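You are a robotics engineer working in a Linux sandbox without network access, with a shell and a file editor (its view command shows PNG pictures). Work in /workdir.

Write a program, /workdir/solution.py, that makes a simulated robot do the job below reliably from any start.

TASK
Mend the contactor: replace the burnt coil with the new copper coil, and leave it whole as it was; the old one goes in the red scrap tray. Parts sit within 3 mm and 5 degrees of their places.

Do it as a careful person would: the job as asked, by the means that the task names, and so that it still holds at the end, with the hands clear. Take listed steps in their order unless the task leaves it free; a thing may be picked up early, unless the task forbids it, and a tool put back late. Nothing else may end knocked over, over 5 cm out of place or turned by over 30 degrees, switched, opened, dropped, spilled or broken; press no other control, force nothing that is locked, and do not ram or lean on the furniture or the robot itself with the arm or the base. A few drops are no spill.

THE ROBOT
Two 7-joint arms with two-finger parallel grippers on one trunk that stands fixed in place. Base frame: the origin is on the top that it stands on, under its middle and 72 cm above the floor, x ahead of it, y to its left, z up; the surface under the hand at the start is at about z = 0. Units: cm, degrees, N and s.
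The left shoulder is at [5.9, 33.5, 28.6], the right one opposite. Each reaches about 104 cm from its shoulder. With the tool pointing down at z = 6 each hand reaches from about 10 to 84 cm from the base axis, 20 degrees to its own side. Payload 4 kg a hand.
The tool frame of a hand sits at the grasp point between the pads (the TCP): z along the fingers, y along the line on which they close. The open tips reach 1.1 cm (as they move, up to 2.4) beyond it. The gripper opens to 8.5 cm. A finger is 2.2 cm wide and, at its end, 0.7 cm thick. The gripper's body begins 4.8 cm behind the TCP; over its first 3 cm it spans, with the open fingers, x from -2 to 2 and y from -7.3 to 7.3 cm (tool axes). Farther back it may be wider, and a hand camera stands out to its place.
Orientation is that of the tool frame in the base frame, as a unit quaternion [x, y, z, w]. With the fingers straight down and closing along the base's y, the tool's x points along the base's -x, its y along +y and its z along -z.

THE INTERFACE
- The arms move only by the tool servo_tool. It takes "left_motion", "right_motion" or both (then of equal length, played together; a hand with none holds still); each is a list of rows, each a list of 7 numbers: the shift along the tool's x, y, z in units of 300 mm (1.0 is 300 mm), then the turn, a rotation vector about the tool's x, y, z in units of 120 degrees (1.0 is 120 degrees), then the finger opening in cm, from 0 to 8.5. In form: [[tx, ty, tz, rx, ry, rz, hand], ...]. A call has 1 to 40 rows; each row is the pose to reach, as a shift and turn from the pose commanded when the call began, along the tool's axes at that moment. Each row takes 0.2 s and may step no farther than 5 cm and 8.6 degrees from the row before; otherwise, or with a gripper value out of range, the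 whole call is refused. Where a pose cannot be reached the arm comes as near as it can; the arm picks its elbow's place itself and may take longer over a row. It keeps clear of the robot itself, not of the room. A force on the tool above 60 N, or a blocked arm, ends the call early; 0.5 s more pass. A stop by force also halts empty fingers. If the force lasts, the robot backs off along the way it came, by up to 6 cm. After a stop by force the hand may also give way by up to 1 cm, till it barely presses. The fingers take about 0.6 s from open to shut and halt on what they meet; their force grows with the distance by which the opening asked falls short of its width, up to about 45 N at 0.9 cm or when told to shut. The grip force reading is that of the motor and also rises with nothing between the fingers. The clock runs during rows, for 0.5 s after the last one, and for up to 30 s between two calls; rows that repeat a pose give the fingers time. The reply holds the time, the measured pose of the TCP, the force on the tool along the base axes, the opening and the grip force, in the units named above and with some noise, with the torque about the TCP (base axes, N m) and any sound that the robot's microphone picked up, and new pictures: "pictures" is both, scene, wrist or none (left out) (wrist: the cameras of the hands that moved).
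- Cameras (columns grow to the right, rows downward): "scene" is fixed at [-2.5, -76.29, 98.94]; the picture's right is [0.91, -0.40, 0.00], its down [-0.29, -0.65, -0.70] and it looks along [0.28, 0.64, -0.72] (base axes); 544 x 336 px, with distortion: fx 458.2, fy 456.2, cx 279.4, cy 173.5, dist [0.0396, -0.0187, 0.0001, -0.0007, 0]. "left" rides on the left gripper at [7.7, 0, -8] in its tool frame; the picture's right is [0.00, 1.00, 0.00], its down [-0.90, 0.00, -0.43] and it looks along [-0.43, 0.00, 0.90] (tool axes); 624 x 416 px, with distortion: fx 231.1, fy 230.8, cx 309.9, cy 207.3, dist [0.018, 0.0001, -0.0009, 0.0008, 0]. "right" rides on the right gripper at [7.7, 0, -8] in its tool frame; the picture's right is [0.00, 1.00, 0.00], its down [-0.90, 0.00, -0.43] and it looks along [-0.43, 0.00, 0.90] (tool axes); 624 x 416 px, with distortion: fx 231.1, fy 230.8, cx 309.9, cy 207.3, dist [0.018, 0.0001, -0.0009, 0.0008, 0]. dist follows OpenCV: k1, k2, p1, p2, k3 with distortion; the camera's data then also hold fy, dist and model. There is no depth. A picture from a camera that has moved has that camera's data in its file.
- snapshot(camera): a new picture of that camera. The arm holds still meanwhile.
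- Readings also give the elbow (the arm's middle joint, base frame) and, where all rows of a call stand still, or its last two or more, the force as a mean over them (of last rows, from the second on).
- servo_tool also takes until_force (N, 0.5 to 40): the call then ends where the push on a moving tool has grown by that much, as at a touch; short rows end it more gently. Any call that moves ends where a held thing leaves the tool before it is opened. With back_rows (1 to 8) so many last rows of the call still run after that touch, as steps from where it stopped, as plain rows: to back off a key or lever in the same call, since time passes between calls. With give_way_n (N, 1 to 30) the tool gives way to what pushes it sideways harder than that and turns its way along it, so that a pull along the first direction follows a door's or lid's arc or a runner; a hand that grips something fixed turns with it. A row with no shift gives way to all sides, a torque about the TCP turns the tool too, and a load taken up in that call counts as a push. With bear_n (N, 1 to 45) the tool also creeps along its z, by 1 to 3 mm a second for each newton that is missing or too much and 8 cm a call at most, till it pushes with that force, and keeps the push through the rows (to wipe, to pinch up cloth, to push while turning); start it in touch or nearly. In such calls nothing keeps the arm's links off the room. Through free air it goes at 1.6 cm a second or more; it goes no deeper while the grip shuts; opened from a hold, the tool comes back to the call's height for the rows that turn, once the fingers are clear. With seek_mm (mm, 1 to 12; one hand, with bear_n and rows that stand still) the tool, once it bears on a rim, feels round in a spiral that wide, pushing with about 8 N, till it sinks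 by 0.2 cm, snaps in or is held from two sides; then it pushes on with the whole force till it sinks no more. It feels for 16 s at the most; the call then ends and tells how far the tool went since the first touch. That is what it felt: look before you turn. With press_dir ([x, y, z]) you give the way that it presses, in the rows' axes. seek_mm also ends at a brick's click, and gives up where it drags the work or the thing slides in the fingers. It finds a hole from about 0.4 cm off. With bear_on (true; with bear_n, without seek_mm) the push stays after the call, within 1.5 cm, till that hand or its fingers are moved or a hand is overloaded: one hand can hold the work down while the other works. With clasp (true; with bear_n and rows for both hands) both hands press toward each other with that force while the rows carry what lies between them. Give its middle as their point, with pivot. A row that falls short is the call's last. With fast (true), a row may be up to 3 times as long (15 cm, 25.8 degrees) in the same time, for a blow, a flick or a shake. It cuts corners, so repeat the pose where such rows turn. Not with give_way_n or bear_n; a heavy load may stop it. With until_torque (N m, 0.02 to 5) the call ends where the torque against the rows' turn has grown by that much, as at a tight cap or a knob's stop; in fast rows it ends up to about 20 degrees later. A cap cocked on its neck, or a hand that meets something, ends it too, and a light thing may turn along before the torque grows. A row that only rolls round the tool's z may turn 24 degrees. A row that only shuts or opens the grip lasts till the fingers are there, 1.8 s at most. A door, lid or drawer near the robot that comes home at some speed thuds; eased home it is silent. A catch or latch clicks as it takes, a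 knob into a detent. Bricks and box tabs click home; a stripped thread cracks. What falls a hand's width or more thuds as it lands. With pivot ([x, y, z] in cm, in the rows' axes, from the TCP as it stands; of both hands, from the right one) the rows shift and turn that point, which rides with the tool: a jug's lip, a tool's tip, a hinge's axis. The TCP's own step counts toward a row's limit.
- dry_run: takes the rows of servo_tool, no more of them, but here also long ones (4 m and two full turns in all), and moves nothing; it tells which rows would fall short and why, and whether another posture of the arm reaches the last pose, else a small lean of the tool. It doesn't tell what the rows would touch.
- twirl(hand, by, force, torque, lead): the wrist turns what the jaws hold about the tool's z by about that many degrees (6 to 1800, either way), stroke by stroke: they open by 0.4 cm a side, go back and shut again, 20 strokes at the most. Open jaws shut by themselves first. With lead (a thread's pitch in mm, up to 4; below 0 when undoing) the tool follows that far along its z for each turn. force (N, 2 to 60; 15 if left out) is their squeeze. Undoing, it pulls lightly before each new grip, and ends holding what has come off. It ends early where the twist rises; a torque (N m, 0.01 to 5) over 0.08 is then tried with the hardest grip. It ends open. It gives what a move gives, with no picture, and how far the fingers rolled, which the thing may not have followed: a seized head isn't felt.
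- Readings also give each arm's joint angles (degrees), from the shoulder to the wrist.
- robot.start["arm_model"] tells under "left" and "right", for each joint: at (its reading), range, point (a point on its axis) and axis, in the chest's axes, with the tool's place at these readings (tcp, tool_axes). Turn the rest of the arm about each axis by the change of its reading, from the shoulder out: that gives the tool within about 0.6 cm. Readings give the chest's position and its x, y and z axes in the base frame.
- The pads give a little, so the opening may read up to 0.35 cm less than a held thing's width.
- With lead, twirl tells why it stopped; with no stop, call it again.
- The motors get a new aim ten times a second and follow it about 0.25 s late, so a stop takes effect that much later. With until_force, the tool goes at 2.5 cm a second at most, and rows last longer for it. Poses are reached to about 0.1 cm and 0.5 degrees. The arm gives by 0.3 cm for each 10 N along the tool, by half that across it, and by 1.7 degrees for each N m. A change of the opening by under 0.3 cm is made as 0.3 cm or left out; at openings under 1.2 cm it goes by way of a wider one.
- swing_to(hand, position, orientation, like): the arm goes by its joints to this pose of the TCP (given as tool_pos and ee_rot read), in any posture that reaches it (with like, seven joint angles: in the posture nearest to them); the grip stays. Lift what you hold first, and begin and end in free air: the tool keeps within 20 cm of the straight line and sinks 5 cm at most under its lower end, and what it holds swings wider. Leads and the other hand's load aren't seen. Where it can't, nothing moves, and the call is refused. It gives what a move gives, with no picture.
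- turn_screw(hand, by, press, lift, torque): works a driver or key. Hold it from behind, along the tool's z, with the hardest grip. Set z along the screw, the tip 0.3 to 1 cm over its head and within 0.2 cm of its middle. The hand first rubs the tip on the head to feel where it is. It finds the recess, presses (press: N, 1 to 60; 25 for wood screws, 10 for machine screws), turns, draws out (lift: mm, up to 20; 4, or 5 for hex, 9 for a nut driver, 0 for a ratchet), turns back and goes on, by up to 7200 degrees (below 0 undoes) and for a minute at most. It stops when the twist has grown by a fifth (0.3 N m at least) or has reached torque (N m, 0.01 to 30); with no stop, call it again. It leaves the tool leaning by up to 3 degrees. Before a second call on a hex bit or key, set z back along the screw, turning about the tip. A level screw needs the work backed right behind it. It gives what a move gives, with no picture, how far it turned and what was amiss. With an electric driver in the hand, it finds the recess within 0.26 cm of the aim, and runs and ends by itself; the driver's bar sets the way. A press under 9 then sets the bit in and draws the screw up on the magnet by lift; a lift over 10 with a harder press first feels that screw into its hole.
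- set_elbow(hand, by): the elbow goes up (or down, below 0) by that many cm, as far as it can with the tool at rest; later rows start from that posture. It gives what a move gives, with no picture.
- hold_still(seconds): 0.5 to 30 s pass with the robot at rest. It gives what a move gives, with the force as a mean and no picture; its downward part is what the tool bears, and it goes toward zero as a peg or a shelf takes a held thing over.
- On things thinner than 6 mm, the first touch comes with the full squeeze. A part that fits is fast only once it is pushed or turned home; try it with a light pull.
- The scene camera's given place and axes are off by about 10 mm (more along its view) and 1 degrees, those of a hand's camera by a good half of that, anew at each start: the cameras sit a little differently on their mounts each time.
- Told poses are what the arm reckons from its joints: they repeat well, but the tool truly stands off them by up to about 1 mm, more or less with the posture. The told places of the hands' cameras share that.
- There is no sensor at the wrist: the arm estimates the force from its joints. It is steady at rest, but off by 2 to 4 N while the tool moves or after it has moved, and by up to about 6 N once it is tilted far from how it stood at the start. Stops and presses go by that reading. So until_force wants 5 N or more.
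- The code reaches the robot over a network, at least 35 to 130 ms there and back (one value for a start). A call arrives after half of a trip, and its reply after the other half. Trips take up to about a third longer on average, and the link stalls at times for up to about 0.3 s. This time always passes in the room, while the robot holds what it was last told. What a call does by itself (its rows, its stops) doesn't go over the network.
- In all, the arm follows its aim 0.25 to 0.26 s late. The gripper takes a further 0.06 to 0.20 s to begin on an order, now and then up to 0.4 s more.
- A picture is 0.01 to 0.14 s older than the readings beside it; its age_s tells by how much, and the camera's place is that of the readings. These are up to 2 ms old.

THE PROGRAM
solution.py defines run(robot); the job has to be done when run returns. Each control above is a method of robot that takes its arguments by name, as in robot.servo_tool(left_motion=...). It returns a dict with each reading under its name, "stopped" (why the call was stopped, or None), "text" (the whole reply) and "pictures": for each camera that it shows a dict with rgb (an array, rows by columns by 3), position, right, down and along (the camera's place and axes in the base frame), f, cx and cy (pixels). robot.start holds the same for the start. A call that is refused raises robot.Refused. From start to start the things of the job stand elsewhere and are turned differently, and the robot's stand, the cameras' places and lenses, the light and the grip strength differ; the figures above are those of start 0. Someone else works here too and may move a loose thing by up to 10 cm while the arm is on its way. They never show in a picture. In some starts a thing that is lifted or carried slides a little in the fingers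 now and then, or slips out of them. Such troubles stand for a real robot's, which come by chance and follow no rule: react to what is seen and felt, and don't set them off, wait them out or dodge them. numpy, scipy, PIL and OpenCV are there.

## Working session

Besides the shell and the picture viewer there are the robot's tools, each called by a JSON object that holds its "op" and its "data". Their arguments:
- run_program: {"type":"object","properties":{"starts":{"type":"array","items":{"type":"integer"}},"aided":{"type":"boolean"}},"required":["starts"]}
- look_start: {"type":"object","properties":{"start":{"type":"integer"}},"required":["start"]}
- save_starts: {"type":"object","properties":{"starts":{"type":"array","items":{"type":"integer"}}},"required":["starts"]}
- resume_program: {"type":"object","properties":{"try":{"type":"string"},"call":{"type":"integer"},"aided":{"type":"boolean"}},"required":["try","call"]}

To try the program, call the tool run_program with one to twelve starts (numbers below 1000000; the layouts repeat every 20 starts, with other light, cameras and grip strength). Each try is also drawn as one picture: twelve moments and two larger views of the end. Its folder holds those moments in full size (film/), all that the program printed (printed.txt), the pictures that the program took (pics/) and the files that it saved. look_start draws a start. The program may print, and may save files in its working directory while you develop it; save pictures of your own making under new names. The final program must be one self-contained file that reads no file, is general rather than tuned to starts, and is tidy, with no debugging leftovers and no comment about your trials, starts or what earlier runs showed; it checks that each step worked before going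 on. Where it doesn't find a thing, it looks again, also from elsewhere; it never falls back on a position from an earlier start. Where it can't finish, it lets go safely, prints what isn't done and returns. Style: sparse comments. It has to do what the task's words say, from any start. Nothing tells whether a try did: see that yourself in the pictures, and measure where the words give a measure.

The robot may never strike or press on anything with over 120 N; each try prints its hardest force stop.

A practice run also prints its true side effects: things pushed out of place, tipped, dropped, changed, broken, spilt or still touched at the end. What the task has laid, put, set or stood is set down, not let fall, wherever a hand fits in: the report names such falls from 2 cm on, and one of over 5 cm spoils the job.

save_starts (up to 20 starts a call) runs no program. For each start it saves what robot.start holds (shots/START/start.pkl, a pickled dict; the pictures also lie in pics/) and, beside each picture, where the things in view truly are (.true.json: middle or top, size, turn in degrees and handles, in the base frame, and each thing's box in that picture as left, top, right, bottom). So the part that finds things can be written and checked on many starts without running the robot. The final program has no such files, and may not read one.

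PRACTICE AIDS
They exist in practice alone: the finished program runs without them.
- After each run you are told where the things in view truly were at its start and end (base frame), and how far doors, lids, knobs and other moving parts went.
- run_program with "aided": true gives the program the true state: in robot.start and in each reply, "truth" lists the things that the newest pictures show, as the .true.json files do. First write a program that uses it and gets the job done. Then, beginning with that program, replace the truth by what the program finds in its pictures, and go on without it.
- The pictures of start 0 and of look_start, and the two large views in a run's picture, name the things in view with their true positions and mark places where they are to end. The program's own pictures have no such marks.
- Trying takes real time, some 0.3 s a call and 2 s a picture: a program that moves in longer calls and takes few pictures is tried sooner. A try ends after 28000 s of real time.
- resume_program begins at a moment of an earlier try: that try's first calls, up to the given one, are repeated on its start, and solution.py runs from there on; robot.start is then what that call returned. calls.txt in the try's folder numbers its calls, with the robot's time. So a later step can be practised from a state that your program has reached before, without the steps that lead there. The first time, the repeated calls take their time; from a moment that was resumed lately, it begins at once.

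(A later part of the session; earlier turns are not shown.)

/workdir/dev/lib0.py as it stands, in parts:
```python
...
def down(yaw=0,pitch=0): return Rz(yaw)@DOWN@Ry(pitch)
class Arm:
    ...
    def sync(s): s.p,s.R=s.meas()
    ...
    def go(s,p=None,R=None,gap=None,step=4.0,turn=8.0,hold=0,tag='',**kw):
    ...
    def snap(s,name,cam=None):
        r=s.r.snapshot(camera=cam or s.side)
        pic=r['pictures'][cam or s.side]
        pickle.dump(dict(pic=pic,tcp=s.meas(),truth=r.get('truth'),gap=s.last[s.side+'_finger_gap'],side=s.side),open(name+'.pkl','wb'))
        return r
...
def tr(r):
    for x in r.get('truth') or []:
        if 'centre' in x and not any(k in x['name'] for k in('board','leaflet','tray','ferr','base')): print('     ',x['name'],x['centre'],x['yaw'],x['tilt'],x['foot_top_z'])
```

View /workdir/v/a.png

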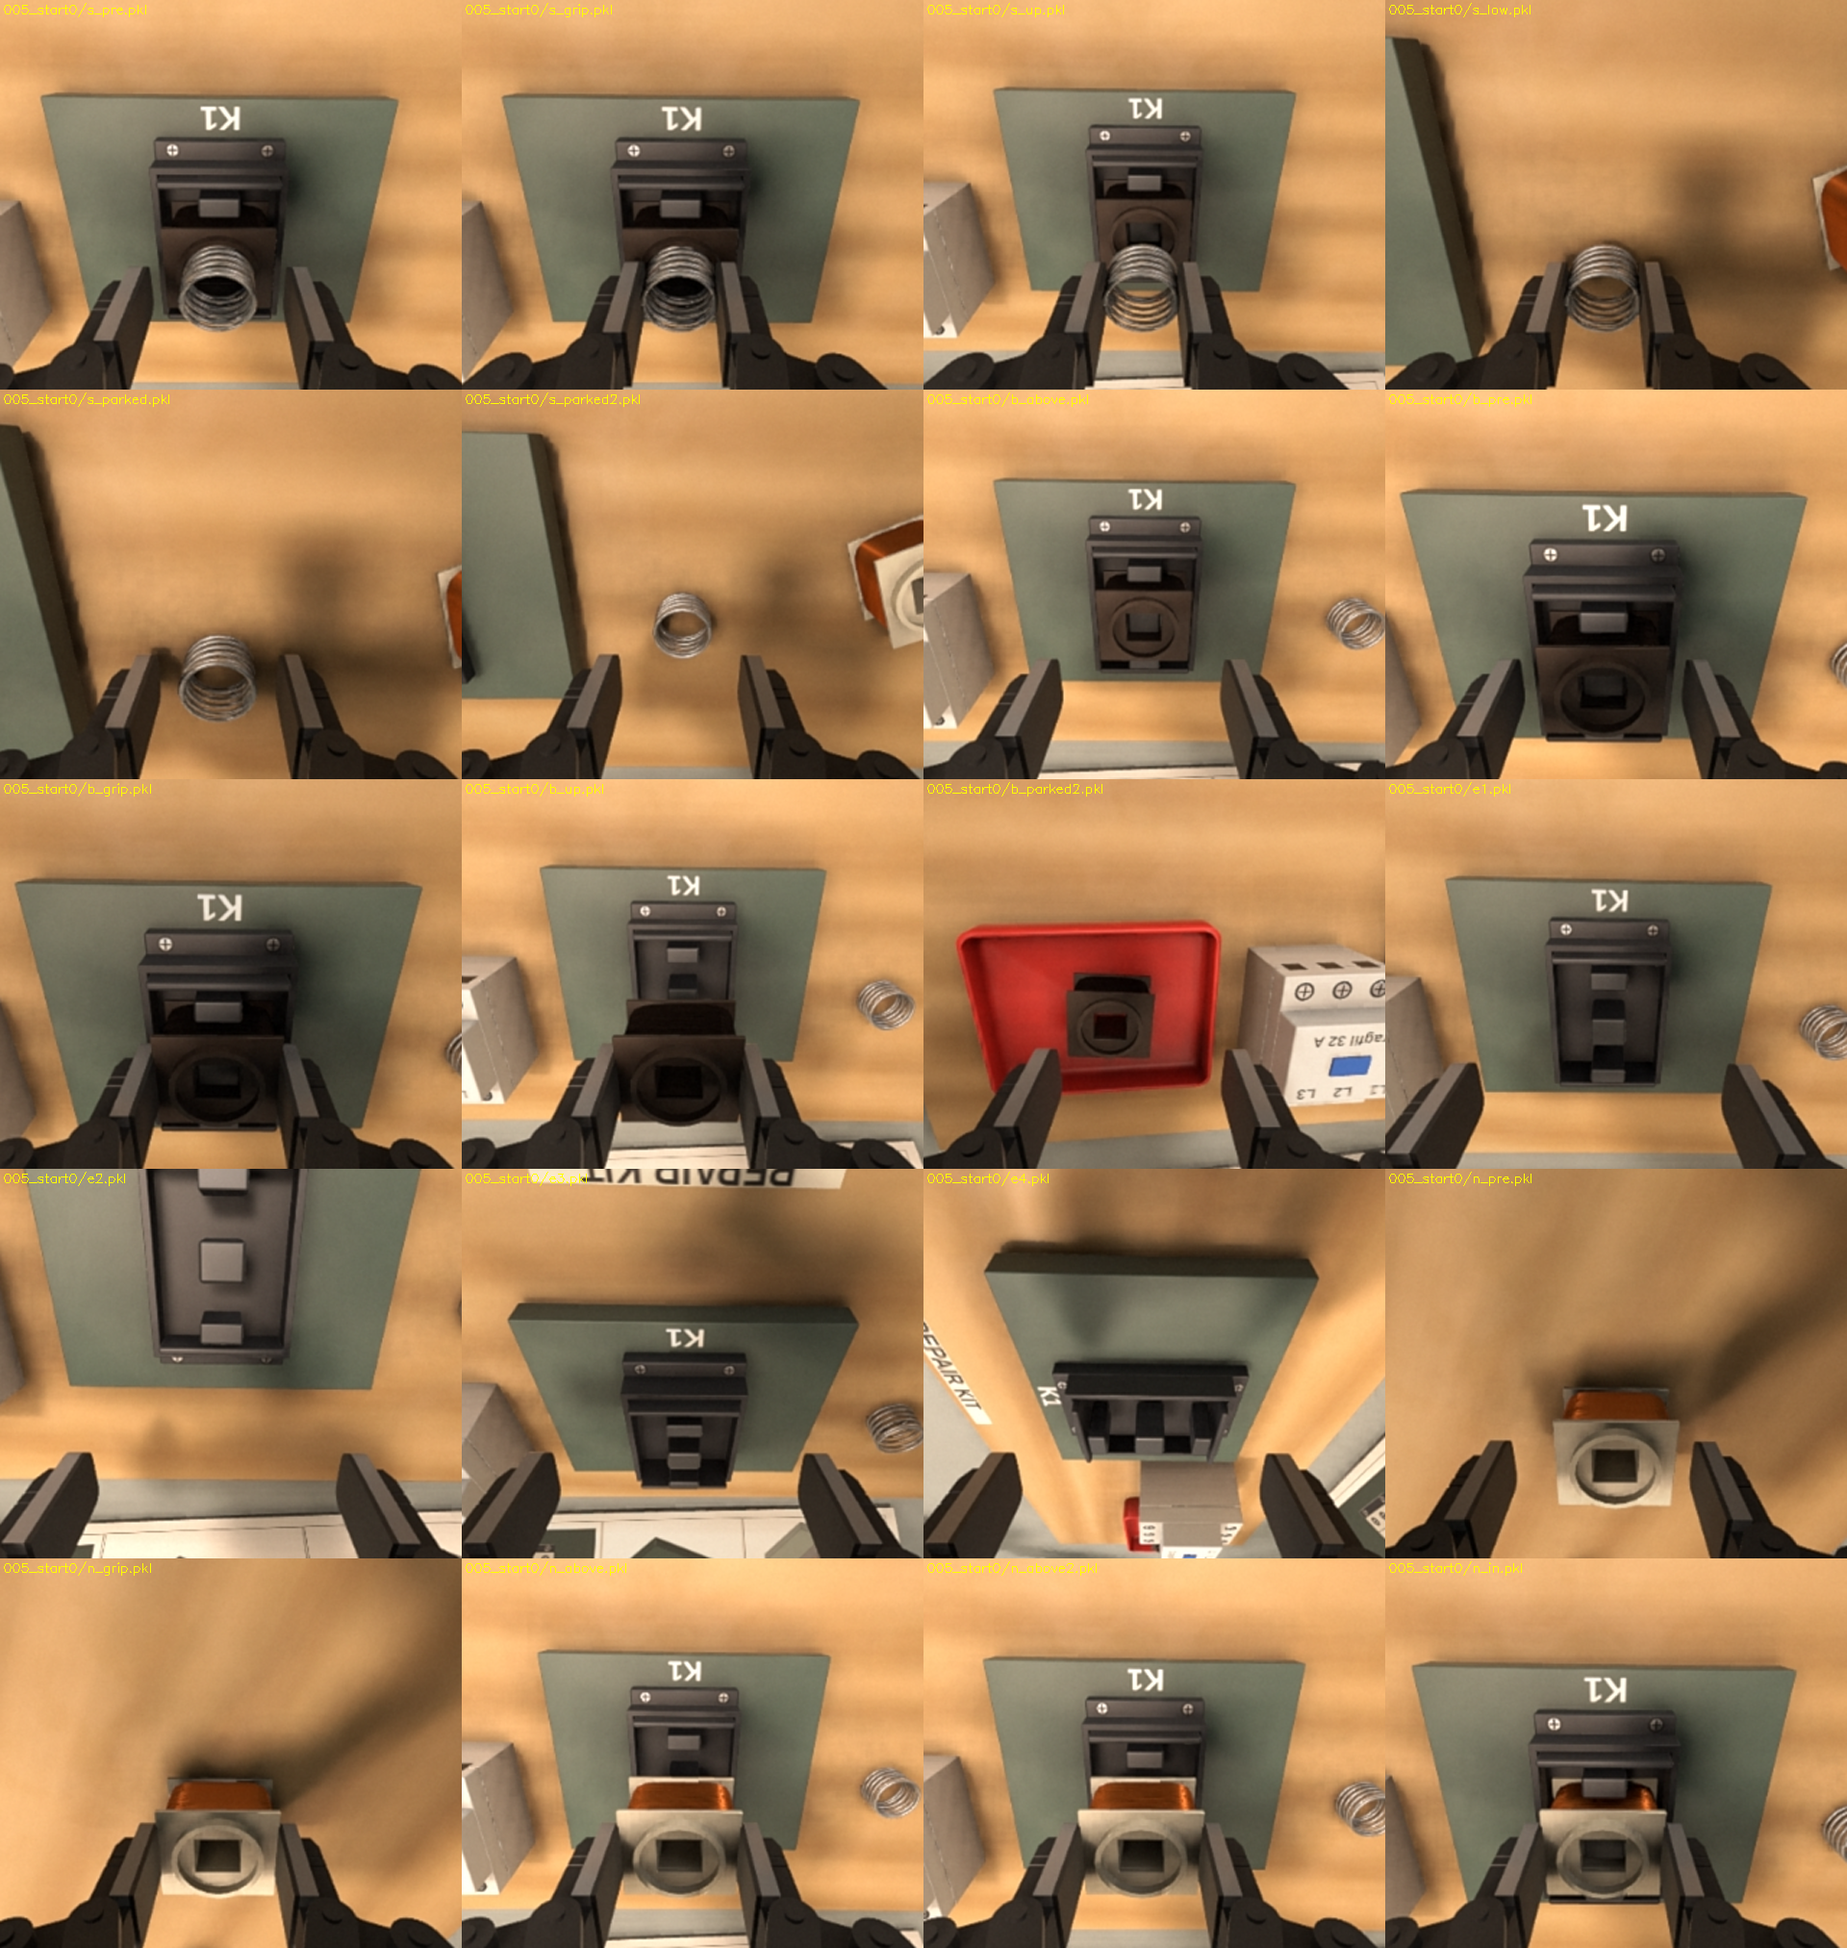

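```bash
cd /workdir; tail -3 runs/005_start0/calls.txt; wc -l runs/005_start0/calls.txt; cat > dev/e4.py <<'EOF'
def run(robot):
    L=Arm(robot,'left'); Rr=Arm(robot,'right')
    h=np.array([35.3,0,0]); sp=h+[2,13,0]
    L.go(gap=6,hold=2)
    L.go(h+[0,0,12],down(),step=2,hold=2); tr(L.snap('n_done'))
    L.sync()
    L.go(sp+[0,0,12],down(),gap=5)
    L.go(sp+[0,0,3.9],step=2,hold=2)
    L.go(gap=2.6,hold=3,tag='grip')
    L.go(sp+[0,0,12],step=2)
    L.go(h+[0,0,12],hold=2)
    L.go(h+[0,0,10],step=1,hold=2); tr(L.snap('s_above'))
    L.go(h+[0,0,8.8],step=0.2,until_force=6); tr(L.snap('s_in'))
    L.go(gap=4.5,hold=2)
    L.go(h+[0,0,12],step=2,hold=2); tr(L.snap('s_done'))
    L.go(h+[0,0,20]); L.go([25,45,22])
    Rr.go([38.35,-13.5,15],down(),gap=7.5)
    Rr.go([38.35,-13.5,5.6],step=2,hold=2)
    Rr.go(gap=0,hold=3,tag='grip')
    Rr.go([38.35,-13.5,15],step=2)
    Rr.go(h+[0,0,15],step=3,hold=2); tr(Rr.snap('h_above'))
    Rr.go(h+[0,0,12],step=0.5,hold=2); tr(Rr.snap('h_above2'))
    for z in np.arange(11.5,7.9,-0.25):
        Rr.go(h+[0,0,z],hold=2)
    tr(Rr.snap('h_in'))
    Rr.go(h+[0,0,9.3],hold=2)
    Rr.go(h+[0,0,9.6],hold=2)
    Rr.go(h+[0,0,9.3],hold=2)
    Rr.go(gap=7.5,hold=2)
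    Rr.go(h+[0,0,18],hold=2); tr(Rr.snap('h_done'))
EOF
cat dev/lib0.py dev/e4.py > solution.py
```

```text
99 116.6 s snapshot
100 120.7 s servo_tool
101 120.7 s snapshot
101 runs/005_start0/calls.txt
```

{"op": "resume_program", "data": {"try": "runs/005_start0", "call": 101, "aided": true}}

```text
start 0: the program ran to its end; ended at 179 s after 47 calls; force stops 0; side effects: none; picture: runs/006_start0/film.png
truly, at the start (base frame, cm): new copper coil middle [34.7, 23.2, 2.5], turned 24.0 degrees; contactor head middle [35.3, 0.0, 8.0], turned -90.0 degrees; red scrap tray top [37.8, -25.0, 1.3], turned -90.0 degrees; red scrap tray middle [37.8, -25.0, 2.0], turned -90.0 degrees; contactor base middle [35.3, 0.0, 3.3], turned -90.0 degrees; contactor leaflet middle [62.1, -0.6, 13.3], turned -87.0 degrees; repair kit board middle [35.8, 0.0, 0.5], turned -90.0 degrees; spares board middle [42.2, -25.0, 70.5], turned -90.0 degrees; ferrules middle [43.0, -32.8, 71.7], turned 0.0 degrees
truly, at the end (base frame, cm): new copper coil middle [35.3, -0.1, 5.0], turned 90.0 degrees; return spring middle [35.3, -0.1, 7.2], turned -90.0 degrees; contactor head middle [35.3, 0.0, 8.0], turned -90.0 degrees; burnt coil middle [37.7, -24.3, 2.9], turned -95.0 degrees; red scrap tray top [37.8, -25.0, 1.3], turned -90.0 degrees; contactor base middle [35.3, 0.0, 3.3], turned -90.0 degrees; repair kit board middle [35.8, 0.0, 0.5], turned -90.0 degrees; contactor leaflet middle [62.1, -0.6, 13.3], turned -87.0 degrees; red scrap tray middle [37.8, -25.0, 2.0], turned -90.0 degrees
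67.5 right p [35.22 -0.03  9.79] cmd [35.3  0.   9. ] rot [0.   0.   0.11] F [-4.5, -3.2, 14.7] T [-0.26, 0.06, 0.16] gap 5.6 gf 44.7 elb [42.69, -29.4, 48.91] stop None
   text ['stops so far: 1']
 t=168.6 right p [35.21  0.    9.72] cmd [35.3   0.    8.75] rot [0.   0.   0.11] F [-4.9, -4.0, 19.0] T [-0.29, 0.09, 0.18] gap 5.6 gf 44.9 elb [42.69, -29.4, 48.91] stop None
   text ['stops so far: 1']
 t=169.8 right p [35.21 -0.    9.36] cmd [35.3  0.   8.5] rot [-0.11  0.    0.11] F [-4.7, -3.1, 15.6] T [-0.24, 0.06, 0.14] gap 5.6 gf 44.5 elb [42.8, -29.3, 48.71] stop None
   text ['heard: snap', 'stops so far: 1']
 t=170.9 right p [35.21  0.01  9.26] cmd [35.3   0.    8.25] rot [-0.11 -0.11  0.11] F [-5.1, -5.9, 21.1] T [0.38, 0.26, 0.36] gap 5.6 gf 44.7 elb [42.81, -29.21, 48.69] stop None
   text ['stops so far: 1']
 t=172.1 right p [35.22  0.01  9.25] cmd [35.3  0.   8. ] rot [ 0.   -0.23  0.11] F [-5.4, -6.3, 25.6] T [0.18, 0.24, 0.31] gap 5.6 gf 44.2 elb [42.81, -29.31, 48.7] stop None
   text ['stops so far: 1']
      new copper coil [35.3, -0.1, 5.0] 90.0 0 [3.4, 6.6]
      return spring [35.3, -0.1, 7.2] -90.0 0 [6.2, 8.2]
      contactor head [35.3, 0.0, 8.0] -90.0 0 [4.6, 11.4]
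      burnt coil [37.7, -24.3, 2.9] -95.0 0 [1.3, 4.5]
 t=173.3 right p [35.22 -0.    9.25] cmd [35.3  0.   9.3] rot [ 0.   -0.11  0.11] F [-3.6, 2.0, -3.4] T [0.17, -0.22, 0.22] gap 5.6 gf 44.6 elb [42.68, -29.3, 48.8] stop None
   text ['stops so far: 1']
 t=174.4 right p [35.23 -0.    9.26] cmd [35.3  0.   9.6] rot [ 0.11 -0.11  0.11] F [-2.6, 3.5, -8.2] T [-0.26, -0.14, 0.17] gap 5.6 gf 44.9 elb [42.7, -29.39, 48.81] stop None
   text ['stops so far: 1']
 t=175.6 right p [35.23 -0.01  9.26] cmd [35.3  0.   9.3] rot [0.11 0.   0.11] F [-3.6, 1.7, -2.3] T [0.0, -0.05, 0.28] gap 5.6 gf 44.9 elb [42.7, -29.39, 48.81] stop None
   text ['stops so far: 1']
 t=176.9 right p [35.32 -0.02  9.32] cmd [35.3  0.   9.3] rot [0.11 0.   0.11] F [-0.5, 1.5, -0.3] T [-0.32, 0.02, 0.19] gap 7.55 gf 0.0 elb [42.7, -29.39, 48.81] stop None
   text ['stops so far: 1']
 t=178.5 right p [35.28 -0.01 17.99] cmd [35.3  0.  18. ] rot [0.11 0.   0.11] F [0.4, 0.6, -0.5] T [-0.08, -0.08, -0.05] gap 7.55 gf 0.0 elb [40.29, -30.8, 52.9] stop None
   text ['stops so far: 1']
      new copper coil [35.3, -0.1, 5.0] 90.0 0 [3.4, 6.6]
      return spring [35.3, -0.1, 7.2] -90.0 0 [6.2, 8.2]
      contactor head [35.3, 0.0, 8.0] -90.0 0 [4.6, 11.4]
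      burnt coil [37.7, -24.3, 2.9] -95.0 0 [1.3, 4.5]
```

```bash
cd /workdir; d=runs/006_start0; grep -v "stops so far: 1'\]$\|burnt" $d/printed.txt | head -64| cut -c1-170
```

```text
 t=122.1 left p [35.06 -0.05  7.87] cmd [35.05 -0.05  7.87] rot [-0.11 -0.    0.  ] F [1.9, -0.9, 0.9] T [0.26, 0.25, -0.13] gap 5.95 gf 0.0 elb [36.99, 26.01, 56.2] stop
 t=123.6 left p [35.31 -0.03 11.98] cmd [35.3  0.  12. ] rot [ 0.   -0.11  0.23] F [0.9, -1.1, 0.9] T [0.26, 0.06, 0.12] gap 6.0 gf 0.1 elb [35.4, 27.41, 58.19] stop None
      new copper coil [35.3, -0.1, 5.0] 90.0 0 [3.4, 6.6]
      return spring [37.3, 13.0, 1.9] -90.0 0 [0.9, 2.9]
      contactor head [38.4, -13.5, 4.3] -90.0 0 [0.9, 7.7]
 t=125.8 left p [37.28 12.98 12.05] cmd [37.3 13.  12. ] rot [ 0.   -0.11  0.23] F [0.9, -0.3, 0.6] T [0.14, 0.02, -0.01] gap 4.99 gf 0.0 elb [32.39, 38.4, 60.88] stop No
 t=127.7 left p [37.27 12.94  3.86] cmd [37.3 13.   3.9] rot [ 0.   -0.11 -0.34] F [0.7, -0.4, 1.1] T [0.15, 0.03, 0.02] gap 4.99 gf 0.1 elb [37.08, 35.3, 56.91] stop Non
grip t=129.5 left p [37.29 12.93  3.97] cmd [37.3 13.   3.9] rot [ 0.   -0.11 -0.34] F [0.8, -0.6, 0.4] T [0.25, 0.15, 0.05] gap 2.75 gf 15.9 elb [37.0, 35.32, 57.0] stop
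 t=131.0 left p [37.29 12.95 12.07] cmd [37.3 13.  12. ] rot [ 0.11 -0.11 -0.34] F [1.1, -2.5, -0.9] T [0.67, 0.34, -0.09] gap 2.75 gf 16.4 elb [32.5, 38.39, 60.81] stop 
 t=132.9 left p [35.23 -0.09 11.97] cmd [35.3  0.  12. ] rot [ 0.11  0.11 -0.23] F [1.2, 0.6, -0.4] T [0.02, 0.17, 0.11] gap 2.75 gf 16.5 elb [35.19, 27.2, 58.41] stop No
 t=134.3 left p [35.29 -0.1  10.03] cmd [35.3  0.  10. ] rot [ 0.11  0.11 -0.23] F [1.2, -1.2, 1.1] T [0.18, 0.2, 0.01] gap 2.75 gf 16.5 elb [36.11, 26.69, 57.27] stop No
      new copper coil [35.3, -0.1, 5.0] 90.0 0 [3.4, 6.6]
      return spring [35.3, -0.1, 7.9] -90.0 0 [6.9, 8.9]
      contactor head [38.4, -13.5, 4.3] -90.0 0 [0.9, 7.7]
 t=136.2 left p [35.23 -0.09  9.29] cmd [35.3  0.   8.8] rot [ 0.11  0.11 -0.23] F [2.4, -0.8, 1.6] T [0.21, 0.49, 0.07] gap 2.75 gf 16.4 elb [36.3, 26.4, 56.99] stop sto
   TEXT stops so far: 1 | stopped in row 6 (left hand): the force on the tool changed by as much as was asked; the commanded pose now lies on the row's line, as far along
      new copper coil [35.3, -0.1, 5.0] 90.0 0 [3.4, 6.6]
      return spring [35.3, -0.1, 7.2] -90.0 0 [6.2, 8.2]
      contactor head [38.4, -13.5, 4.3] -90.0 0 [0.9, 7.7]
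 t=137.9 left p [35.23 -0.09  9.28] cmd [35.23 -0.09  9.29] rot [0. 0. 0.] F [2.6, -0.8, 1.1] T [0.19, 0.49, 0.08] gap 4.48 gf 0.1 elb [36.39, 26.4, 56.98] stop None
 t=139.2 left p [35.31  0.04 12.03] cmd [35.3  0.  12. ] rot [-0.   -0.11 -0.  ] F [1.9, -1.5, -1.3] T [0.26, 0.32, -0.19] gap 4.48 gf 0.0 elb [35.3, 27.49, 58.19] stop N
      new copper coil [35.3, -0.1, 5.0] 90.0 0 [3.4, 6.6]
      return spring [35.3, -0.1, 7.2] -90.0 0 [6.2, 8.2]
      contactor head [38.4, -13.5, 4.3] -90.0 0 [0.9, 7.7]
 t=140.6 left p [35.28  0.03 19.98] cmd [35.3  0.  20. ] rot [0. 0. 0.] F [0.5, -1.8, -0.4] T [0.39, 0.02, 0.07] gap 4.48 gf 0.2 elb [32.29, 29.5, 61.3] stop None
 t=143.5 left p [24.81 45.02 21.99] cmd [25. 45. 22.] rot [-0.34 -0.23  0.  ] F [1.1, -1.9, -1.6] T [0.57, 0.06, 0.02] gap 4.48 gf 0.1 elb [0.9, 65.4, 54.92] stop None
 t=145.4 right p [ 38.32 -13.49  14.96] cmd [ 38.35 -13.5   15.  ] rot [0.23 0.23 0.  ] F [0.5, -0.9, -1.3] T [0.07, -0.11, 0.16] gap 7.55 gf 0.0 elb [39.18, -44.4, 51.8]
 t=147.4 right p [ 38.32 -13.47   5.55] cmd [ 38.35 -13.5    5.6 ] rot [-0.11 -0.11  0.  ] F [0.6, 0.4, 0.4] T [-0.06, 0.03, 0.25] gap 7.55 gf 0.1 elb [42.62, -42.81, 46.
grip t=149.1 right p [ 38.33 -13.46   5.56] cmd [ 38.35 -13.5    5.6 ] rot [-0.11 -0.23  0.  ] F [-0.1, 1.4, 0.4] T [-0.19, -0.04, 0.22] gap 5.6 gf 44.2 elb [42.62, -42.8
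 t=150.7 right p [ 38.33 -13.5   15.04] cmd [ 38.35 -13.5   15.  ] rot [-0.11 -0.23 -0.11] F [0.5, 1.0, -5.3] T [-0.16, -0.03, -0.02] gap 5.6 gf 45.1 elb [39.0, -44.28, 5
 t=152.6 right p [35.27  0.02 14.98] cmd [35.3  0.  15. ] rot [0. 0. 0.] F [0.7, -0.3, -2.9] T [0.05, -0.06, 0.06] gap 5.6 gf 44.5 elb [41.2, -30.41, 51.5] stop None
      new copper coil [35.3, -0.1, 5.0] 90.0 0 [3.4, 6.6]
      return spring [35.3, -0.1, 7.2] -90.0 0 [6.2, 8.2]
      contactor head [35.3, 0.0, 13.7] -90.0 0 [10.3, 17.1]
 t=154.8 right p [35.28  0.   11.98] cmd [35.3  0.  12. ] rot [0. 0. 0.] F [0.6, 0.9, -1.6] T [-0.09, 0.05, 0.21] gap 5.6 gf 44.3 elb [41.98, -29.91, 50.19] stop None
      new copper coil [35.3, -0.1, 5.0] 90.0 0 [3.4, 6.6]
      return spring [35.3, -0.1, 7.2] -90.0 0 [6.2, 8.2]
      contactor head [35.3, 0.0, 10.7] -90.0 0 [7.3, 14.1]
 t=156.0 right p [35.29 -0.01 11.47] cmd [35.3  0.  11.5] rot [0. 0. 0.] F [-0.3, -0.1, -3.3] T [-0.07, -0.08, 0.26] gap 5.6 gf 45.0 elb [42.09, -29.8, 49.98] stop None
 t=157.2 right p [35.32  0.02 11.18] cmd [35.3   0.   11.25] rot [0. 0. 0.] F [-0.1, 0.2, -4.1] T [-0.13, -0.03, 0.14] gap 5.6 gf 44.9 elb [42.21, -29.72, 49.89] stop Non
 t=158.3 right p [35.3   0.03 10.98] cmd [35.3  0.  11. ] rot [0. 0. 0.] F [-0.8, 0.6, -3.6] T [-0.09, -0.18, 0.19] gap 5.6 gf 44.7 elb [42.22, -29.69, 49.8] stop None
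 t=159.5 right p [35.32  0.01 10.73] cmd [35.3   0.   10.75] rot [0. 0. 0.] F [0.3, 1.4, -3.5] T [-0.3, 0.0, 0.21] gap 5.6 gf 44.9 elb [42.3, -29.59, 49.72] stop None
 t=160.6 right p [35.29  0.01 10.43] cmd [35.3  0.  10.5] rot [0. 0. 0.] F [0.0, 0.7, -2.9] T [-0.24, 0.03, 0.21] gap 5.6 gf 44.5 elb [42.29, -29.57, 49.49] stop None
 t=161.8 right p [35.3  -0.   10.25] cmd [35.3   0.   10.25] rot [0. 0. 0.] F [-0.6, 0.9, -1.5] T [-0.24, -0.08, 0.23] gap 5.6 gf 44.2 elb [42.4, -29.5, 49.39] stop None
 t=162.9 right p [35.23 -0.   10.07] cmd [35.3  0.  10. ] rot [-0.11  0.11  0.  ] F [-2.1, -0.5, 1.2] T [-0.27, 0.05, 0.25] gap 5.6 gf 44.6 elb [42.4, -29.41, 49.39] stop
 t=164.1 right p [35.23 -0.01 10.02] cmd [35.3   0.    9.75] rot [0.   0.11 0.  ] F [-2.2, -0.1, 3.5] T [-0.24, 0.11, 0.26] gap 5.6 gf 44.9 elb [42.42, -29.49, 49.31] sto
 t=165.2 right p [35.21 -0.01  9.94] cmd [35.3  0.   9.5] rot [0.   0.11 0.  ] F [-3.0, -1.2, 6.7] T [-0.15, 0.08, 0.19] gap 5.6 gf 44.4 elb [42.49, -29.49, 49.28] stop N
 t=166.3 right p [35.22 -0.04  9.83] cmd [35.3   0.    9.25] rot [0.   0.11 0.  ] F [-4.0, -2.0, 11.4] T [-0.22, 0.08, 0.17] gap 5.6 gf 45.0 elb [42.5, -29.4, 49.31] stop
 t=167.5 right p [35.22 -0.03  9.79] cmd [35.3  0.   9. ] rot [0.   0.   0.11] F [-4.5, -3.2, 14.7] T [-0.26, 0.06, 0.16] gap 5.6 gf 44.7 elb [42.69, -29.4, 48.91] stop N
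 t=168.6 right p [35.21  0.    9.72] cmd [35.3   0.    8.75] rot [0.   0.   0.11] F [-4.9, -4.0, 19.0] T [-0.29, 0.09, 0.18] gap 5.6 gf 44.9 elb [42.69, -29.4, 48.91] sto
 t=169.8 right p [35.21 -0.    9.36] cmd [35.3  0.   8.5] rot [-0.11  0.    0.11] F [-4.7, -3.1, 15.6] T [-0.24, 0.06, 0.14] gap 5.6 gf 44.5 elb [42.8, -29.3, 48.71] stop
 t=170.9 right p [35.21  0.01  9.26] cmd [35.3   0.    8.25] rot [-0.11 -0.11  0.11] F [-5.1, -5.9, 21.1] T [0.38, 0.26, 0.36] gap 5.6 gf 44.7 elb [42.81, -29.21, 48.69] 
 t=172.1 right p [35.22  0.01  9.25] cmd [35.3  0.   8. ] rot [ 0.   -0.23  0.11] F [-5.4, -6.3, 25.6] T [0.18, 0.24, 0.31] gap 5.6 gf 44.2 elb [42.81, -29.31, 48.7] stop
      new copper coil [35.3, -0.1, 5.0] 90.0 0 [3.4, 6.6]
      return spring [35.3, -0.1, 7.2] -90.0 0 [6.2, 8.2]
      contactor head [35.3, 0.0, 8.0] -90.0 0 [4.6, 11.4]
 t=173.3 right p [35.22 -0.    9.25] cmd [35.3  0.   9.3] rot [ 0.   -0.11  0.11] F [-3.6, 2.0, -3.4] T [0.17, -0.22, 0.22] gap 5.6 gf 44.6 elb [42.68, -29.3, 48.8] stop 
 t=174.4 right p [35.23 -0.    9.26] cmd [35.3  0.   9.6] rot [ 0.11 -0.11  0.11] F [-2.6, 3.5, -8.2] T [-0.26, -0.14, 0.17] gap 5.6 gf 44.9 elb [42.7, -29.39, 48.81] sto
 t=175.6 right p [35.23 -0.01  9.26] cmd [35.3  0.   9.3] rot [0.11 0.   0.11] F [-3.6, 1.7, -2.3] T [0.0, -0.05, 0.28] gap 5.6 gf 44.9 elb [42.7, -29.39, 48.81] stop Non
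 t=176.9 right p [35.32 -0.02  9.32] cmd [35.3  0.   9.3] rot [0.11 0.   0.11] F [-0.5, 1.5, -0.3] T [-0.32, 0.02, 0.19] gap 7.55 gf 0.0 elb [42.7, -29.39, 48.81] stop No
 t=178.5 right p [35.28 -0.01 17.99] cmd [35.3  0.  18. ] rot [0.11 0.   0.11] F [0.4, 0.6, -0.5] T [-0.08, -0.08, -0.05] gap 7.55 gf 0.0 elb [40.29, -30.8, 52.9] stop No
      new copper coil [35.3, -0.1, 5.0] 90.0 0 [3.4, 6.6]
      return spring [35.3, -0.1, 7.2] -90.0 0 [6.2, 8.2]
      contactor head [35.3, 0.0, 8.0] -90.0 0 [4.6, 11.4]
```

View /workdir/runs/006_start0/film.png

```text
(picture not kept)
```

```bash
cd /workdir; cat > dev/kin.py <<'EOF'
import pickle,numpy as np
from scipy.spatial.transform import Rotation as Rot
from scipy.optimize import least_squares
np.set_printoptions(suppress=True,precision=1,linewidth=150)
s=pickle.load(open('shots/0/start.pkl','rb'))
def fk(side,q):
    m=s['arm_model'][side]; R=np.eye(3); t=np.zeros(3); pts=[]
    for j in range(7):
        p=np.array(m['point'][j]); a=np.array(m['axis'][j]); pts.append(R@p+t)
        Q=Rot.from_rotvec(a/np.linalg.norm(a)*np.radians(q[j]-m['at'][j])).as_matrix()
        t=R@(p-Q@p)+t; R=R@Q
    c=np.array(s['chest position'])
    return R@np.array(m['tcp'])+t+c, R@np.array(m['tool_axes']).T, np.array(pts)+c
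DOWN=np.diag([-1.,1,-1])
def ik(side,p,R,ez,q0):
    def f(q):
        a,b,pts=fk(side,q)
        return np.r_[a-p,30*Rot.from_matrix(b@R.T).as_rotvec(),0.3*(pts[3][2]-ez)]
    return least_squares(f,q0).x
if __name__=='__main__':
  for side,sg in(('left',1),('right',-1)):
    q0=[-21.4,50.6,-101.4,88.5,50.2,99.6,105.3]
    for p in ([24,50,22],[26,46,22],[22,55,22],[28,40,22],[28,20,22],[25,0,20],[25,-15,10],[25,-15,20],[25,30,5],[18,30,5],[17,18,5],[17,18,18],[35,-15,8],[44,40,5]):
        p=np.array(p)*[1,sg,1]
        q=ik(side,p,DOWN,54,q0); a,b,pts=fk(side,q); print(side,p,q,pts[3],np.abs(a-p).max().round(2))
  for i in range(20):
    t=pickle.load(open(f'shots/{i}/start.pkl','rb'))
    print(i,t['left_joint angles'],t['right_joint angles'])
EOF
python3 dev/kin.py
```

```text
left [24 50 22] [-104.    53.6 -115.8  124.5   46.5   87.2  152. ] [-3.5 65.2 54. ] 0.0
left [26 46 22] [ -94.3   53.6 -117.2  125.7   45.8   87.3  140.5] [ 2.  66.3 54. ] 0.0
left [22 55 22] [-112.8   53.6 -112.   121.2   48.4   87.2  165.4] [-8.3 63.4 54. ] 0.0
left [28 40 22] [ -79.4   53.6 -118.5  126.7   45.1   87.3  124.3] [10.7 66.2 54. ] 0.0
left [28 20 22] [ -29.4   53.6 -114.5  123.4   47.2   87.2   78.9] [34.5 50.7 54. ] 0.0
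left [25  0 20] [ 10.8  53.7 -93.9 106.2  54.   83.5  63.8] [39.2 27.9 54. ] 0.0
left [ 25 -15  10] [ 38.9  53.5 -55.4  87.4  47.1  64.6  75.5] [32.6 12.6 54. ] 0.0
left [ 25 -15  20] [ 34.4  53.7 -73.9  79.6  51.2  83.5  73.6] [34.2 14.9 54. ] 0.0
left [25 30  5] [-39.   53.7 -79.1 150.4  78.5  53.8  75.9] [31.4 54.9 54. ] 0.0
left [18 30  5] [-26.1  53.7 -84.2 163.2  83.4  53.8  47. ] [35.6 48.7 54. ] 0.0
left [17 18  5] [  6.   53.7 -79.6 151.5  79.   53.8  29.5] [39.5 30.6 54. ] 0.0
left [17 18 18] [  -9.6   53.6 -119.2  137.7   45.5   79.9   46.2] [38.8 40.1 54. ] 0.0
left [ 35 -15   8] [ 38.9  53.4 -39.   78.2  35.4  60.7  96.2] [32.5 12.5 54. ] 0.0
left [44 40  5] [-50.   53.6 -62.9 115.8  62.4  53.9 132.3] [26.9 59.3 54. ] 0.0
right [ 24 -50  22] [-104.    53.6 -115.8  124.5   46.5   87.3  152. ] [ -3.5 -65.2  54. ] 0.0
right [ 26 -46  22] [ -94.3   53.6 -117.2  125.7   45.8   87.3  140.6] [  2.  -66.3  54. ] 0.0
right [ 22 -55  22] [-112.8   53.6 -112.   121.1   48.4   87.2  165.4] [ -8.3 -63.4  54. ] 0.0
right [ 28 -40  22] [ -79.5   53.6 -118.5  126.7   45.1   87.3  124.3] [ 10.7 -66.2  54. ] 0.0
right [ 28 -20  22] [ -29.5   53.6 -114.5  123.5   47.2   87.2   78.9] [ 34.5 -50.8  54. ] 0.0
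right [25  0 20] [ 10.8  53.7 -93.9 106.2  54.   83.5  63.8] [ 39.2 -27.9  54. ] 0.0
right [25 15 10] [ 38.9  53.5 -55.5  87.4  47.2  64.6  75.5] [ 32.6 -12.6  54. ] 0.0
right [25 15 20] [ 34.3  53.7 -74.   79.6  51.2  83.5  73.6] [ 34.3 -14.9  54. ] 0.0
right [ 25 -30   5] [-39.1  53.7 -79.1 150.4  78.6  53.8  76. ] [ 31.4 -54.9  54. ] 0.0
right [ 18 -30   5] [-26.2  53.7 -84.2 163.2  83.4  53.8  47.1] [ 35.6 -48.8  54. ] 0.0
right [ 17 -18   5] [  5.9  53.7 -79.6 151.5  79.   53.8  29.6] [ 39.5 -30.6  54. ] 0.0
right [ 17 -18  18] [  -9.7   53.6 -119.3  137.7   45.5   79.9   46.2] [ 38.8 -40.1  54. ] 0.0
right [35 15  8] [ 38.8  53.4 -39.   78.2  35.4  60.7  96.2] [ 32.6 -12.5  54. ] 0.0
right [ 44 -40   5] [-50.   53.6 -62.9 115.8  62.4  53.9 132.4] [ 26.9 -59.2  54. ] 0.0
0 [-7.4, 17.8, -40.3, 93.5, 11.9, 73.1, 144.9] [-21.4, 50.6, -101.4, 88.5, 50.2, 99.6, 105.3]
1 [-14.8, 28.7, -45.1, 87.6, 20.9, 72.5, 146.8] [-4.8, 33.9, -41.7, 82.7, 23.0, 72.0, 140.7]
2 [-108.5, -50.8, -78.4, 95.8, -49.6, 95.3, -149.6] [0.0, 8.0, -34.4, 109.6, 4.9, 63.9, 143.8]
3 [37.4, 34.5, 61.2, 80.7, -30.0, 82.1, -156.6] [1.2, 24.0, -36.3, 95.5, 15.3, 65.5, 138.5]
4 [-38.7, 32.9, -72.3, 94.3, 32.0, 76.9, 141.5] [2.2, 24.7, -36.2, 94.7, 15.7, 65.8, 137.7]
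5 [-81.2, 5.5, -26.8, 94.0, 2.5, 81.2, -125.7] [7.3, 23.5, -32.6, 87.0, 13.0, 73.3, 138.6]
6 [26.8, 19.6, -18.7, 98.2, 6.9, 63.3, 132.4] [-109.9, -44.9, -66.7, 98.1, -41.3, 100.1, -137.5]
7 [107.4, -32.2, 81.0, 102.0, 32.1, 84.6, 148.5] [32.0, 30.6, -9.5, 79.6, 5.1, 70.2, 138.1]
8 [-17.5, 41.4, -65.1, 84.9, 37.8, 77.8, 129.9] [-1.5, 18.9, -34.1, 95.6, 11.3, 68.9, 144.8]
9 [35.8, 29.7, 65.8, 86.4, -27.2, 81.4, -148.8] [14.9, 26.8, -25.6, 88.6, 12.2, 67.3, 137.3]
10 [9.0, 29.8, 49.4, 77.9, -22.4, 82.3, -140.5] [49.1, 26.6, 0.5, 85.8, -0.3, 67.6, 131.5]
11 [17.9, 35.0, 56.6, 86.1, -29.8, 75.0, -138.4] [45.6, 25.6, -3.0, 87.5, 1.4, 67.0, 131.1]
12 [84.6, -27.4, 43.0, 122.5, 18.6, 78.8, 131.3] [44.7, 24.5, -2.9, 89.2, 1.3, 66.3, 132.2]
13 [-22.6, 44.6, -71.8, 66.7, 42.0, 94.5, 141.4] [-31.3, 43.8, -78.1, 92.7, 43.5, 79.8, 128.2]
14 [24.8, 37.5, 57.8, 82.8, -32.0, 77.1, -145.3] [25.2, 29.6, -17.2, 82.3, 8.9, 69.4, 136.5]
15 [6.3, 26.2, 40.6, 92.4, -18.0, 68.1, -141.8] [33.2, 16.1, -10.9, 88.3, 3.1, 76.0, 135.6]
16 [49.4, 35.1, 76.0, 98.4, -35.2, 75.2, -146.0] [13.0, 26.4, -27.0, 89.6, 12.6, 67.0, 137.5]
17 [-11.2, 17.1, -41.0, 99.7, 12.0, 67.6, 146.8] [23.5, 13.0, -17.2, 97.4, 4.0, 70.2, 138.4]
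18 [143.0, -37.5, 87.4, 99.3, 37.6, 84.1, 119.2] [-17.0, 16.5, -46.4, 99.8, 12.7, 69.0, 147.1]
19 [2.8, 5.0, -28.2, 110.8, 2.6, 64.8, 147.9] [21.2, 16.0, -20.4, 103.3, 6.3, 61.7, 136.1]
```

```bash
cd /workdir; python3 - <<'EOF'
exec(open('dev/kin.py').read().split("if __name__")[0])
def Rz(d): return Rot.from_euler('z',d,degrees=True).as_matrix()
q0=[-21.4,50.6,-101.4,88.5,50.2,99.6,105.3]
q=ik('left',np.array([21,57,22]),Rz(45)@DOWN,54,q0); print(q,fk('left',q)[2][3])
q=ik('right',np.array([21,-57,22]),Rz(-45)@DOWN,54,q0); print(q,fk('right',q)[2][3])
EOF
cat > dev/a1.py <<'EOF'
import numpy as np, pickle, json
np.set_printoptions(suppress=True,precision=2,linewidth=200)
from scipy.spatial.transform import Rotation as Rot
DOWN = np.diag([-1.,1,-1])
def Rz(d): return Rot.from_euler('z',d,degrees=True).as_matrix()
def Ry(d): return Rot.from_euler('y',d,degrees=True).as_matrix()
def down(yaw=0,pitch=0): return Rz(yaw)@DOWN@Ry(pitch)
POSTURE=[-114,54,-109,117,50,87,123]
class Lost(Exception): pass
KNOWN={}
N=[0]
class Arm:
    def __init__(s,robot,side):
        s.r=robot; s.side=side; s.sg=1 if side=='left' else -1; s.last=robot.start; s.gap=8.5; s.sync()
    def get(s,k): return s.last[s.side+'_'+k]
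    def meas(s): return np.array(s.get('tool_pos'),float), Rot.from_quat(s.get('ee_rot')).as_matrix()
    def sync(s): s.p,s.R=s.meas()
    def show(s,tag=''):
        r=s.last; p,R=s.meas()
        ex=[l for l in r['text'].split('\n') if not l.startswith(('left','right','chest','clock','stops so'))]
        print(tag,'t=%.1f'%r['clock'],s.side,'p',p,'err',p-s.p,'rot',np.degrees(Rot.from_matrix(R@s.R.T).as_rotvec()),'F',s.get('contact_force'),'gap',s.get('finger_gap'),'gf',s.get('finger_force'),'elb',s.get('elbow'),ex or '')
    def go(s,p=None,R=None,gap=None,step=3.0,turn=7.0,hold=1,tag='',**kw):
        p=s.p if p is None else np.array(p,float); R=s.R if R is None else R
        if gap is not None: s.gap=gap
        d=s.R.T@(p-s.p); rv=np.degrees(Rot.from_matrix(s.R.T@R).as_rotvec())
        n=int(max(1,np.ceil(np.linalg.norm(d)/step),np.ceil(np.linalg.norm(rv)/turn)))
        rows=[[float(x) for x in (*(d*k/n/30),*(rv*k/n/120),s.gap)] for k in range(1,n+1)]
        rows+=[rows[-1]]*hold
        s.last=s.r.servo_tool(**{s.side+'_motion':rows},**kw)
        s.p,s.R=p,R
        s.show(tag)
        if s.last['stopped'] or 'bear_n' in kw:
            s.sync()
            if s.last['stopped'] and 'as much as was asked' not in s.last['stopped']:
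                s.snap('stopped'); s.r.hold_still(seconds=1); s.snap('stopped2'); s.snap('stopped3','scene'); raise Lost(s.last['stopped'])
        elif np.linalg.norm(s.meas()[0]-p)<0.4 and kw=={} : s.p=0.5*(p+s.meas()[0])
        return s.last
    def elbow(s,lim=58):
        e=s.get('elbow')
        if e[2]>lim and e[0]>12:
            s.last=s.r.set_elbow(hand=s.side,by=53-e[2]); s.show('elbow')
    def travel(s,p,R=None,gap=None):
        p=np.array(p,float); R=s.R if R is None else R
        p0,R0=s.p,s.R; rv=Rot.from_matrix(R0.T@R).as_rotvec()
        n=int(max(1,np.ceil(np.linalg.norm(p-p0)/25),np.ceil(np.linalg.norm(rv)/1.3)))
        for k in range(1,n+1):
            s.go(p0+(p-p0)*k/n,R0@Rot.from_rotvec(rv*k/n).as_matrix(),gap,tag='travel'); s.elbow()
    def park(s,swing=False):
        s.elbow(56)
        if s.p[2]<18: s.go([s.p[0],s.p[1],20])
        s.travel([27,45*s.sg,22],down(20*s.sg),gap=8.5)
        s.travel([21,57*s.sg,22],down(45*s.sg))
        if swing:
            q=s.get('joint angles'); print('before',q)
            s.last=s.r.swing_to(hand=s.side,position=[21,57*s.sg,22],orientation=list(Rot.from_matrix(down(45*s.sg)).as_quat()),like=POSTURE); s.show('swing'); s.sync(); print('after',s.get('joint angles'))
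    def snap(s,name,cam=None):
        r=s.r.snapshot(camera=cam or s.side)
        pic=r['pictures'][cam or s.side]; N[0]+=1
        pickle.dump(dict(pic=pic,tcp=s.meas(),truth=r.get('truth'),gap=s.get('finger_gap'),side=s.side),open('%02d_%s.pkl'%(N[0],name),'wb'))
        note(r,name)
        return r
def note(r,tag):
    for x in r.get('truth') or []:
        if 'centre' in x and any(k in x['name'] for k in('coil','head','spring','tray','base')):
            if KNOWN.get(x['name'])!=x: print('      TRUTH',tag,x['name'],x['centre'],x['yaw'],x['tilt'],x['foot_top_z'])
            KNOWN[x['name']]=x
def xy(n): return np.array(KNOWN[n]['centre'][:2]+[0.])
def Z(z): return np.array([0,0,z])
def pick(a,name,dz,yawoff,opening,shut,lo=-90,tag=''):
    for k in range(4):
        c=xy(name); yaw=(KNOWN[name]['yaw']+yawoff-lo)%180+lo if yawoff is not None else 0
        z=KNOWN[name]['foot_top_z'][0]+dz
        a.travel(c+Z(max(z+6.5,12)),down(yaw),gap=opening); a.snap(tag+'_over')
        if np.linalg.norm(xy(name)-c)>0.2: print('MOVED',name); continue
        a.go(c+Z(z),step=1.5); a.snap(tag+'_pre')
        if np.linalg.norm(xy(name)-c)>0.2: print('MOVED LATE',name); a.go(c+Z(13)); continue
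        a.go(gap=shut,hold=3,tag='grip'); a.snap(tag+'_grip')
        return z
def inhand(a,name):
    x=KNOWN[name]; p,R=a.meas()
    o=np.array(x['centre'])-p
    print('      INHAND',name,R.T@o,'tilt',x['tilt'],'yaw',x['yaw'])
    return o,x['foot_top_z'][0]-p[2]
def carry(a,name,to,zfoot,clear,opening,tag,R=None,release=True):
    a.go([a.p[0],a.p[1],a.p[2]+1.6],step=0.3)
    a.go([a.p[0],a.p[1],clear],step=1.5); a.snap(tag+'_up'); o,f=inhand(a,name)
    a.travel([to[0],to[1],clear],R if R is not None else a.R); a.snap(tag+'_there'); o,f=inhand(a,name)
    t=np.array([to[0]-o[0],to[1]-o[1],zfoot-f])
    if release:
        if zfoot!=3.4: a.go(t+Z(0.9),step=1.5)
        else: a.go(t+Z(2.6),step=1.5)
        a.snap(tag+'_low'); inhand(a,name)
        a.go(t-Z(0.5),step=0.25,until_force=6); a.snap(tag+'_down'); inhand(a,name)
        a.go(gap=opening,hold=2)
        a.go([a.p[0],a.p[1],max(12,a.p[2]+6)],step=2); a.snap(tag+'_left')
    return t
def run(robot):
    try: job(robot)
    except Lost as e: print('LOST',e)
def job(robot):
    note(robot.start,'start')
    L=Arm(robot,'left'); R=Arm(robot,'right')
    L.park(True); R.park(True)
    h=xy('contactor head')
    for a in (L,R):
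        a.travel([30,30*a.sg,22],down()); a.snap('survey')
        a.travel(h+[2,0,20],down()); a.snap('cal0')
        a.travel(h+[0,0,16],down(50*a.sg)); a.snap('cal1')
        a.travel(h+[0,0,16],down(-45*a.sg)); a.snap('cal2')
        a.travel(h+[-2,0,16],down(0,-20)); a.snap('cal3')
        if a is L: L.park()
    tray=xy('red scrap tray')
    pick(R,'contactor head',4.7,90,7.5,0,tag='head')
    carry(R,'contactor head',h+[3,-13,0],0.9,14,7.5,'head')
    R.go(R.p+Z(2))
    pick(R,'return spring',3.0,None,4.6,2.6,tag='spring')
    carry(R,'return spring',h+[2,10.5,0] if np.linalg.norm(xy('new copper coil')-h-[2,10.5,0])>8 else h+[-8.5,-12,0],0.9,12,4.4,'spring')
    pick(R,'burnt coil',3.9,90,6.0,0,tag='burnt')
    carry(R,'burnt coil',xy('red scrap tray'),1.3,13.5,6,'burnt')
    c=xy('new copper coil')
    a=L if np.linalg.norm(c+Z(36)-[5.9,33.5,28.6])>25 else R
    if a is L: R.park()
    pick(a,'new copper coil',3.9,90,6.2,0,lo=-60 if a is L else -120,tag='new')
    carry(a,'new copper coil',h,3.4,11,6,'new',R=down())
    if a is L: L.park()
    pick(R,'return spring',3.0,None,4.6,2.6,tag='spring2')
    carry(R,'return spring',xy('new copper coil'),6.2,12,4.4,'spring2')
    R.go(R.p+Z(2))
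    pick(R,'contactor head',4.7,90,7.5,0,tag='head2')
    t=carry(R,'contactor head',h,4.6,14,7.5,'head2',R=down(),release=False)
    R.go(t+Z(2),step=1); R.snap('head2_low'); inhand(R,'contactor head')
    R.go(t-Z(2.2),step=0.2,until_force=40,tag='push'); R.snap('head2_down'); inhand(R,'contactor head')
    R.go(t); R.go(gap=7.5,hold=2); R.go(h+Z(17)); R.snap('end')
    R.park()
EOF
cp dev/a1.py solution.py
```

```text
[-116.    53.6 -110.4  119.6   49.1   87.2  125.7] [-9.9 62.5 54. ]
[-116.    53.6 -110.4  119.6   49.1   87.2  125.7] [ -9.9 -62.5  54. ]
```

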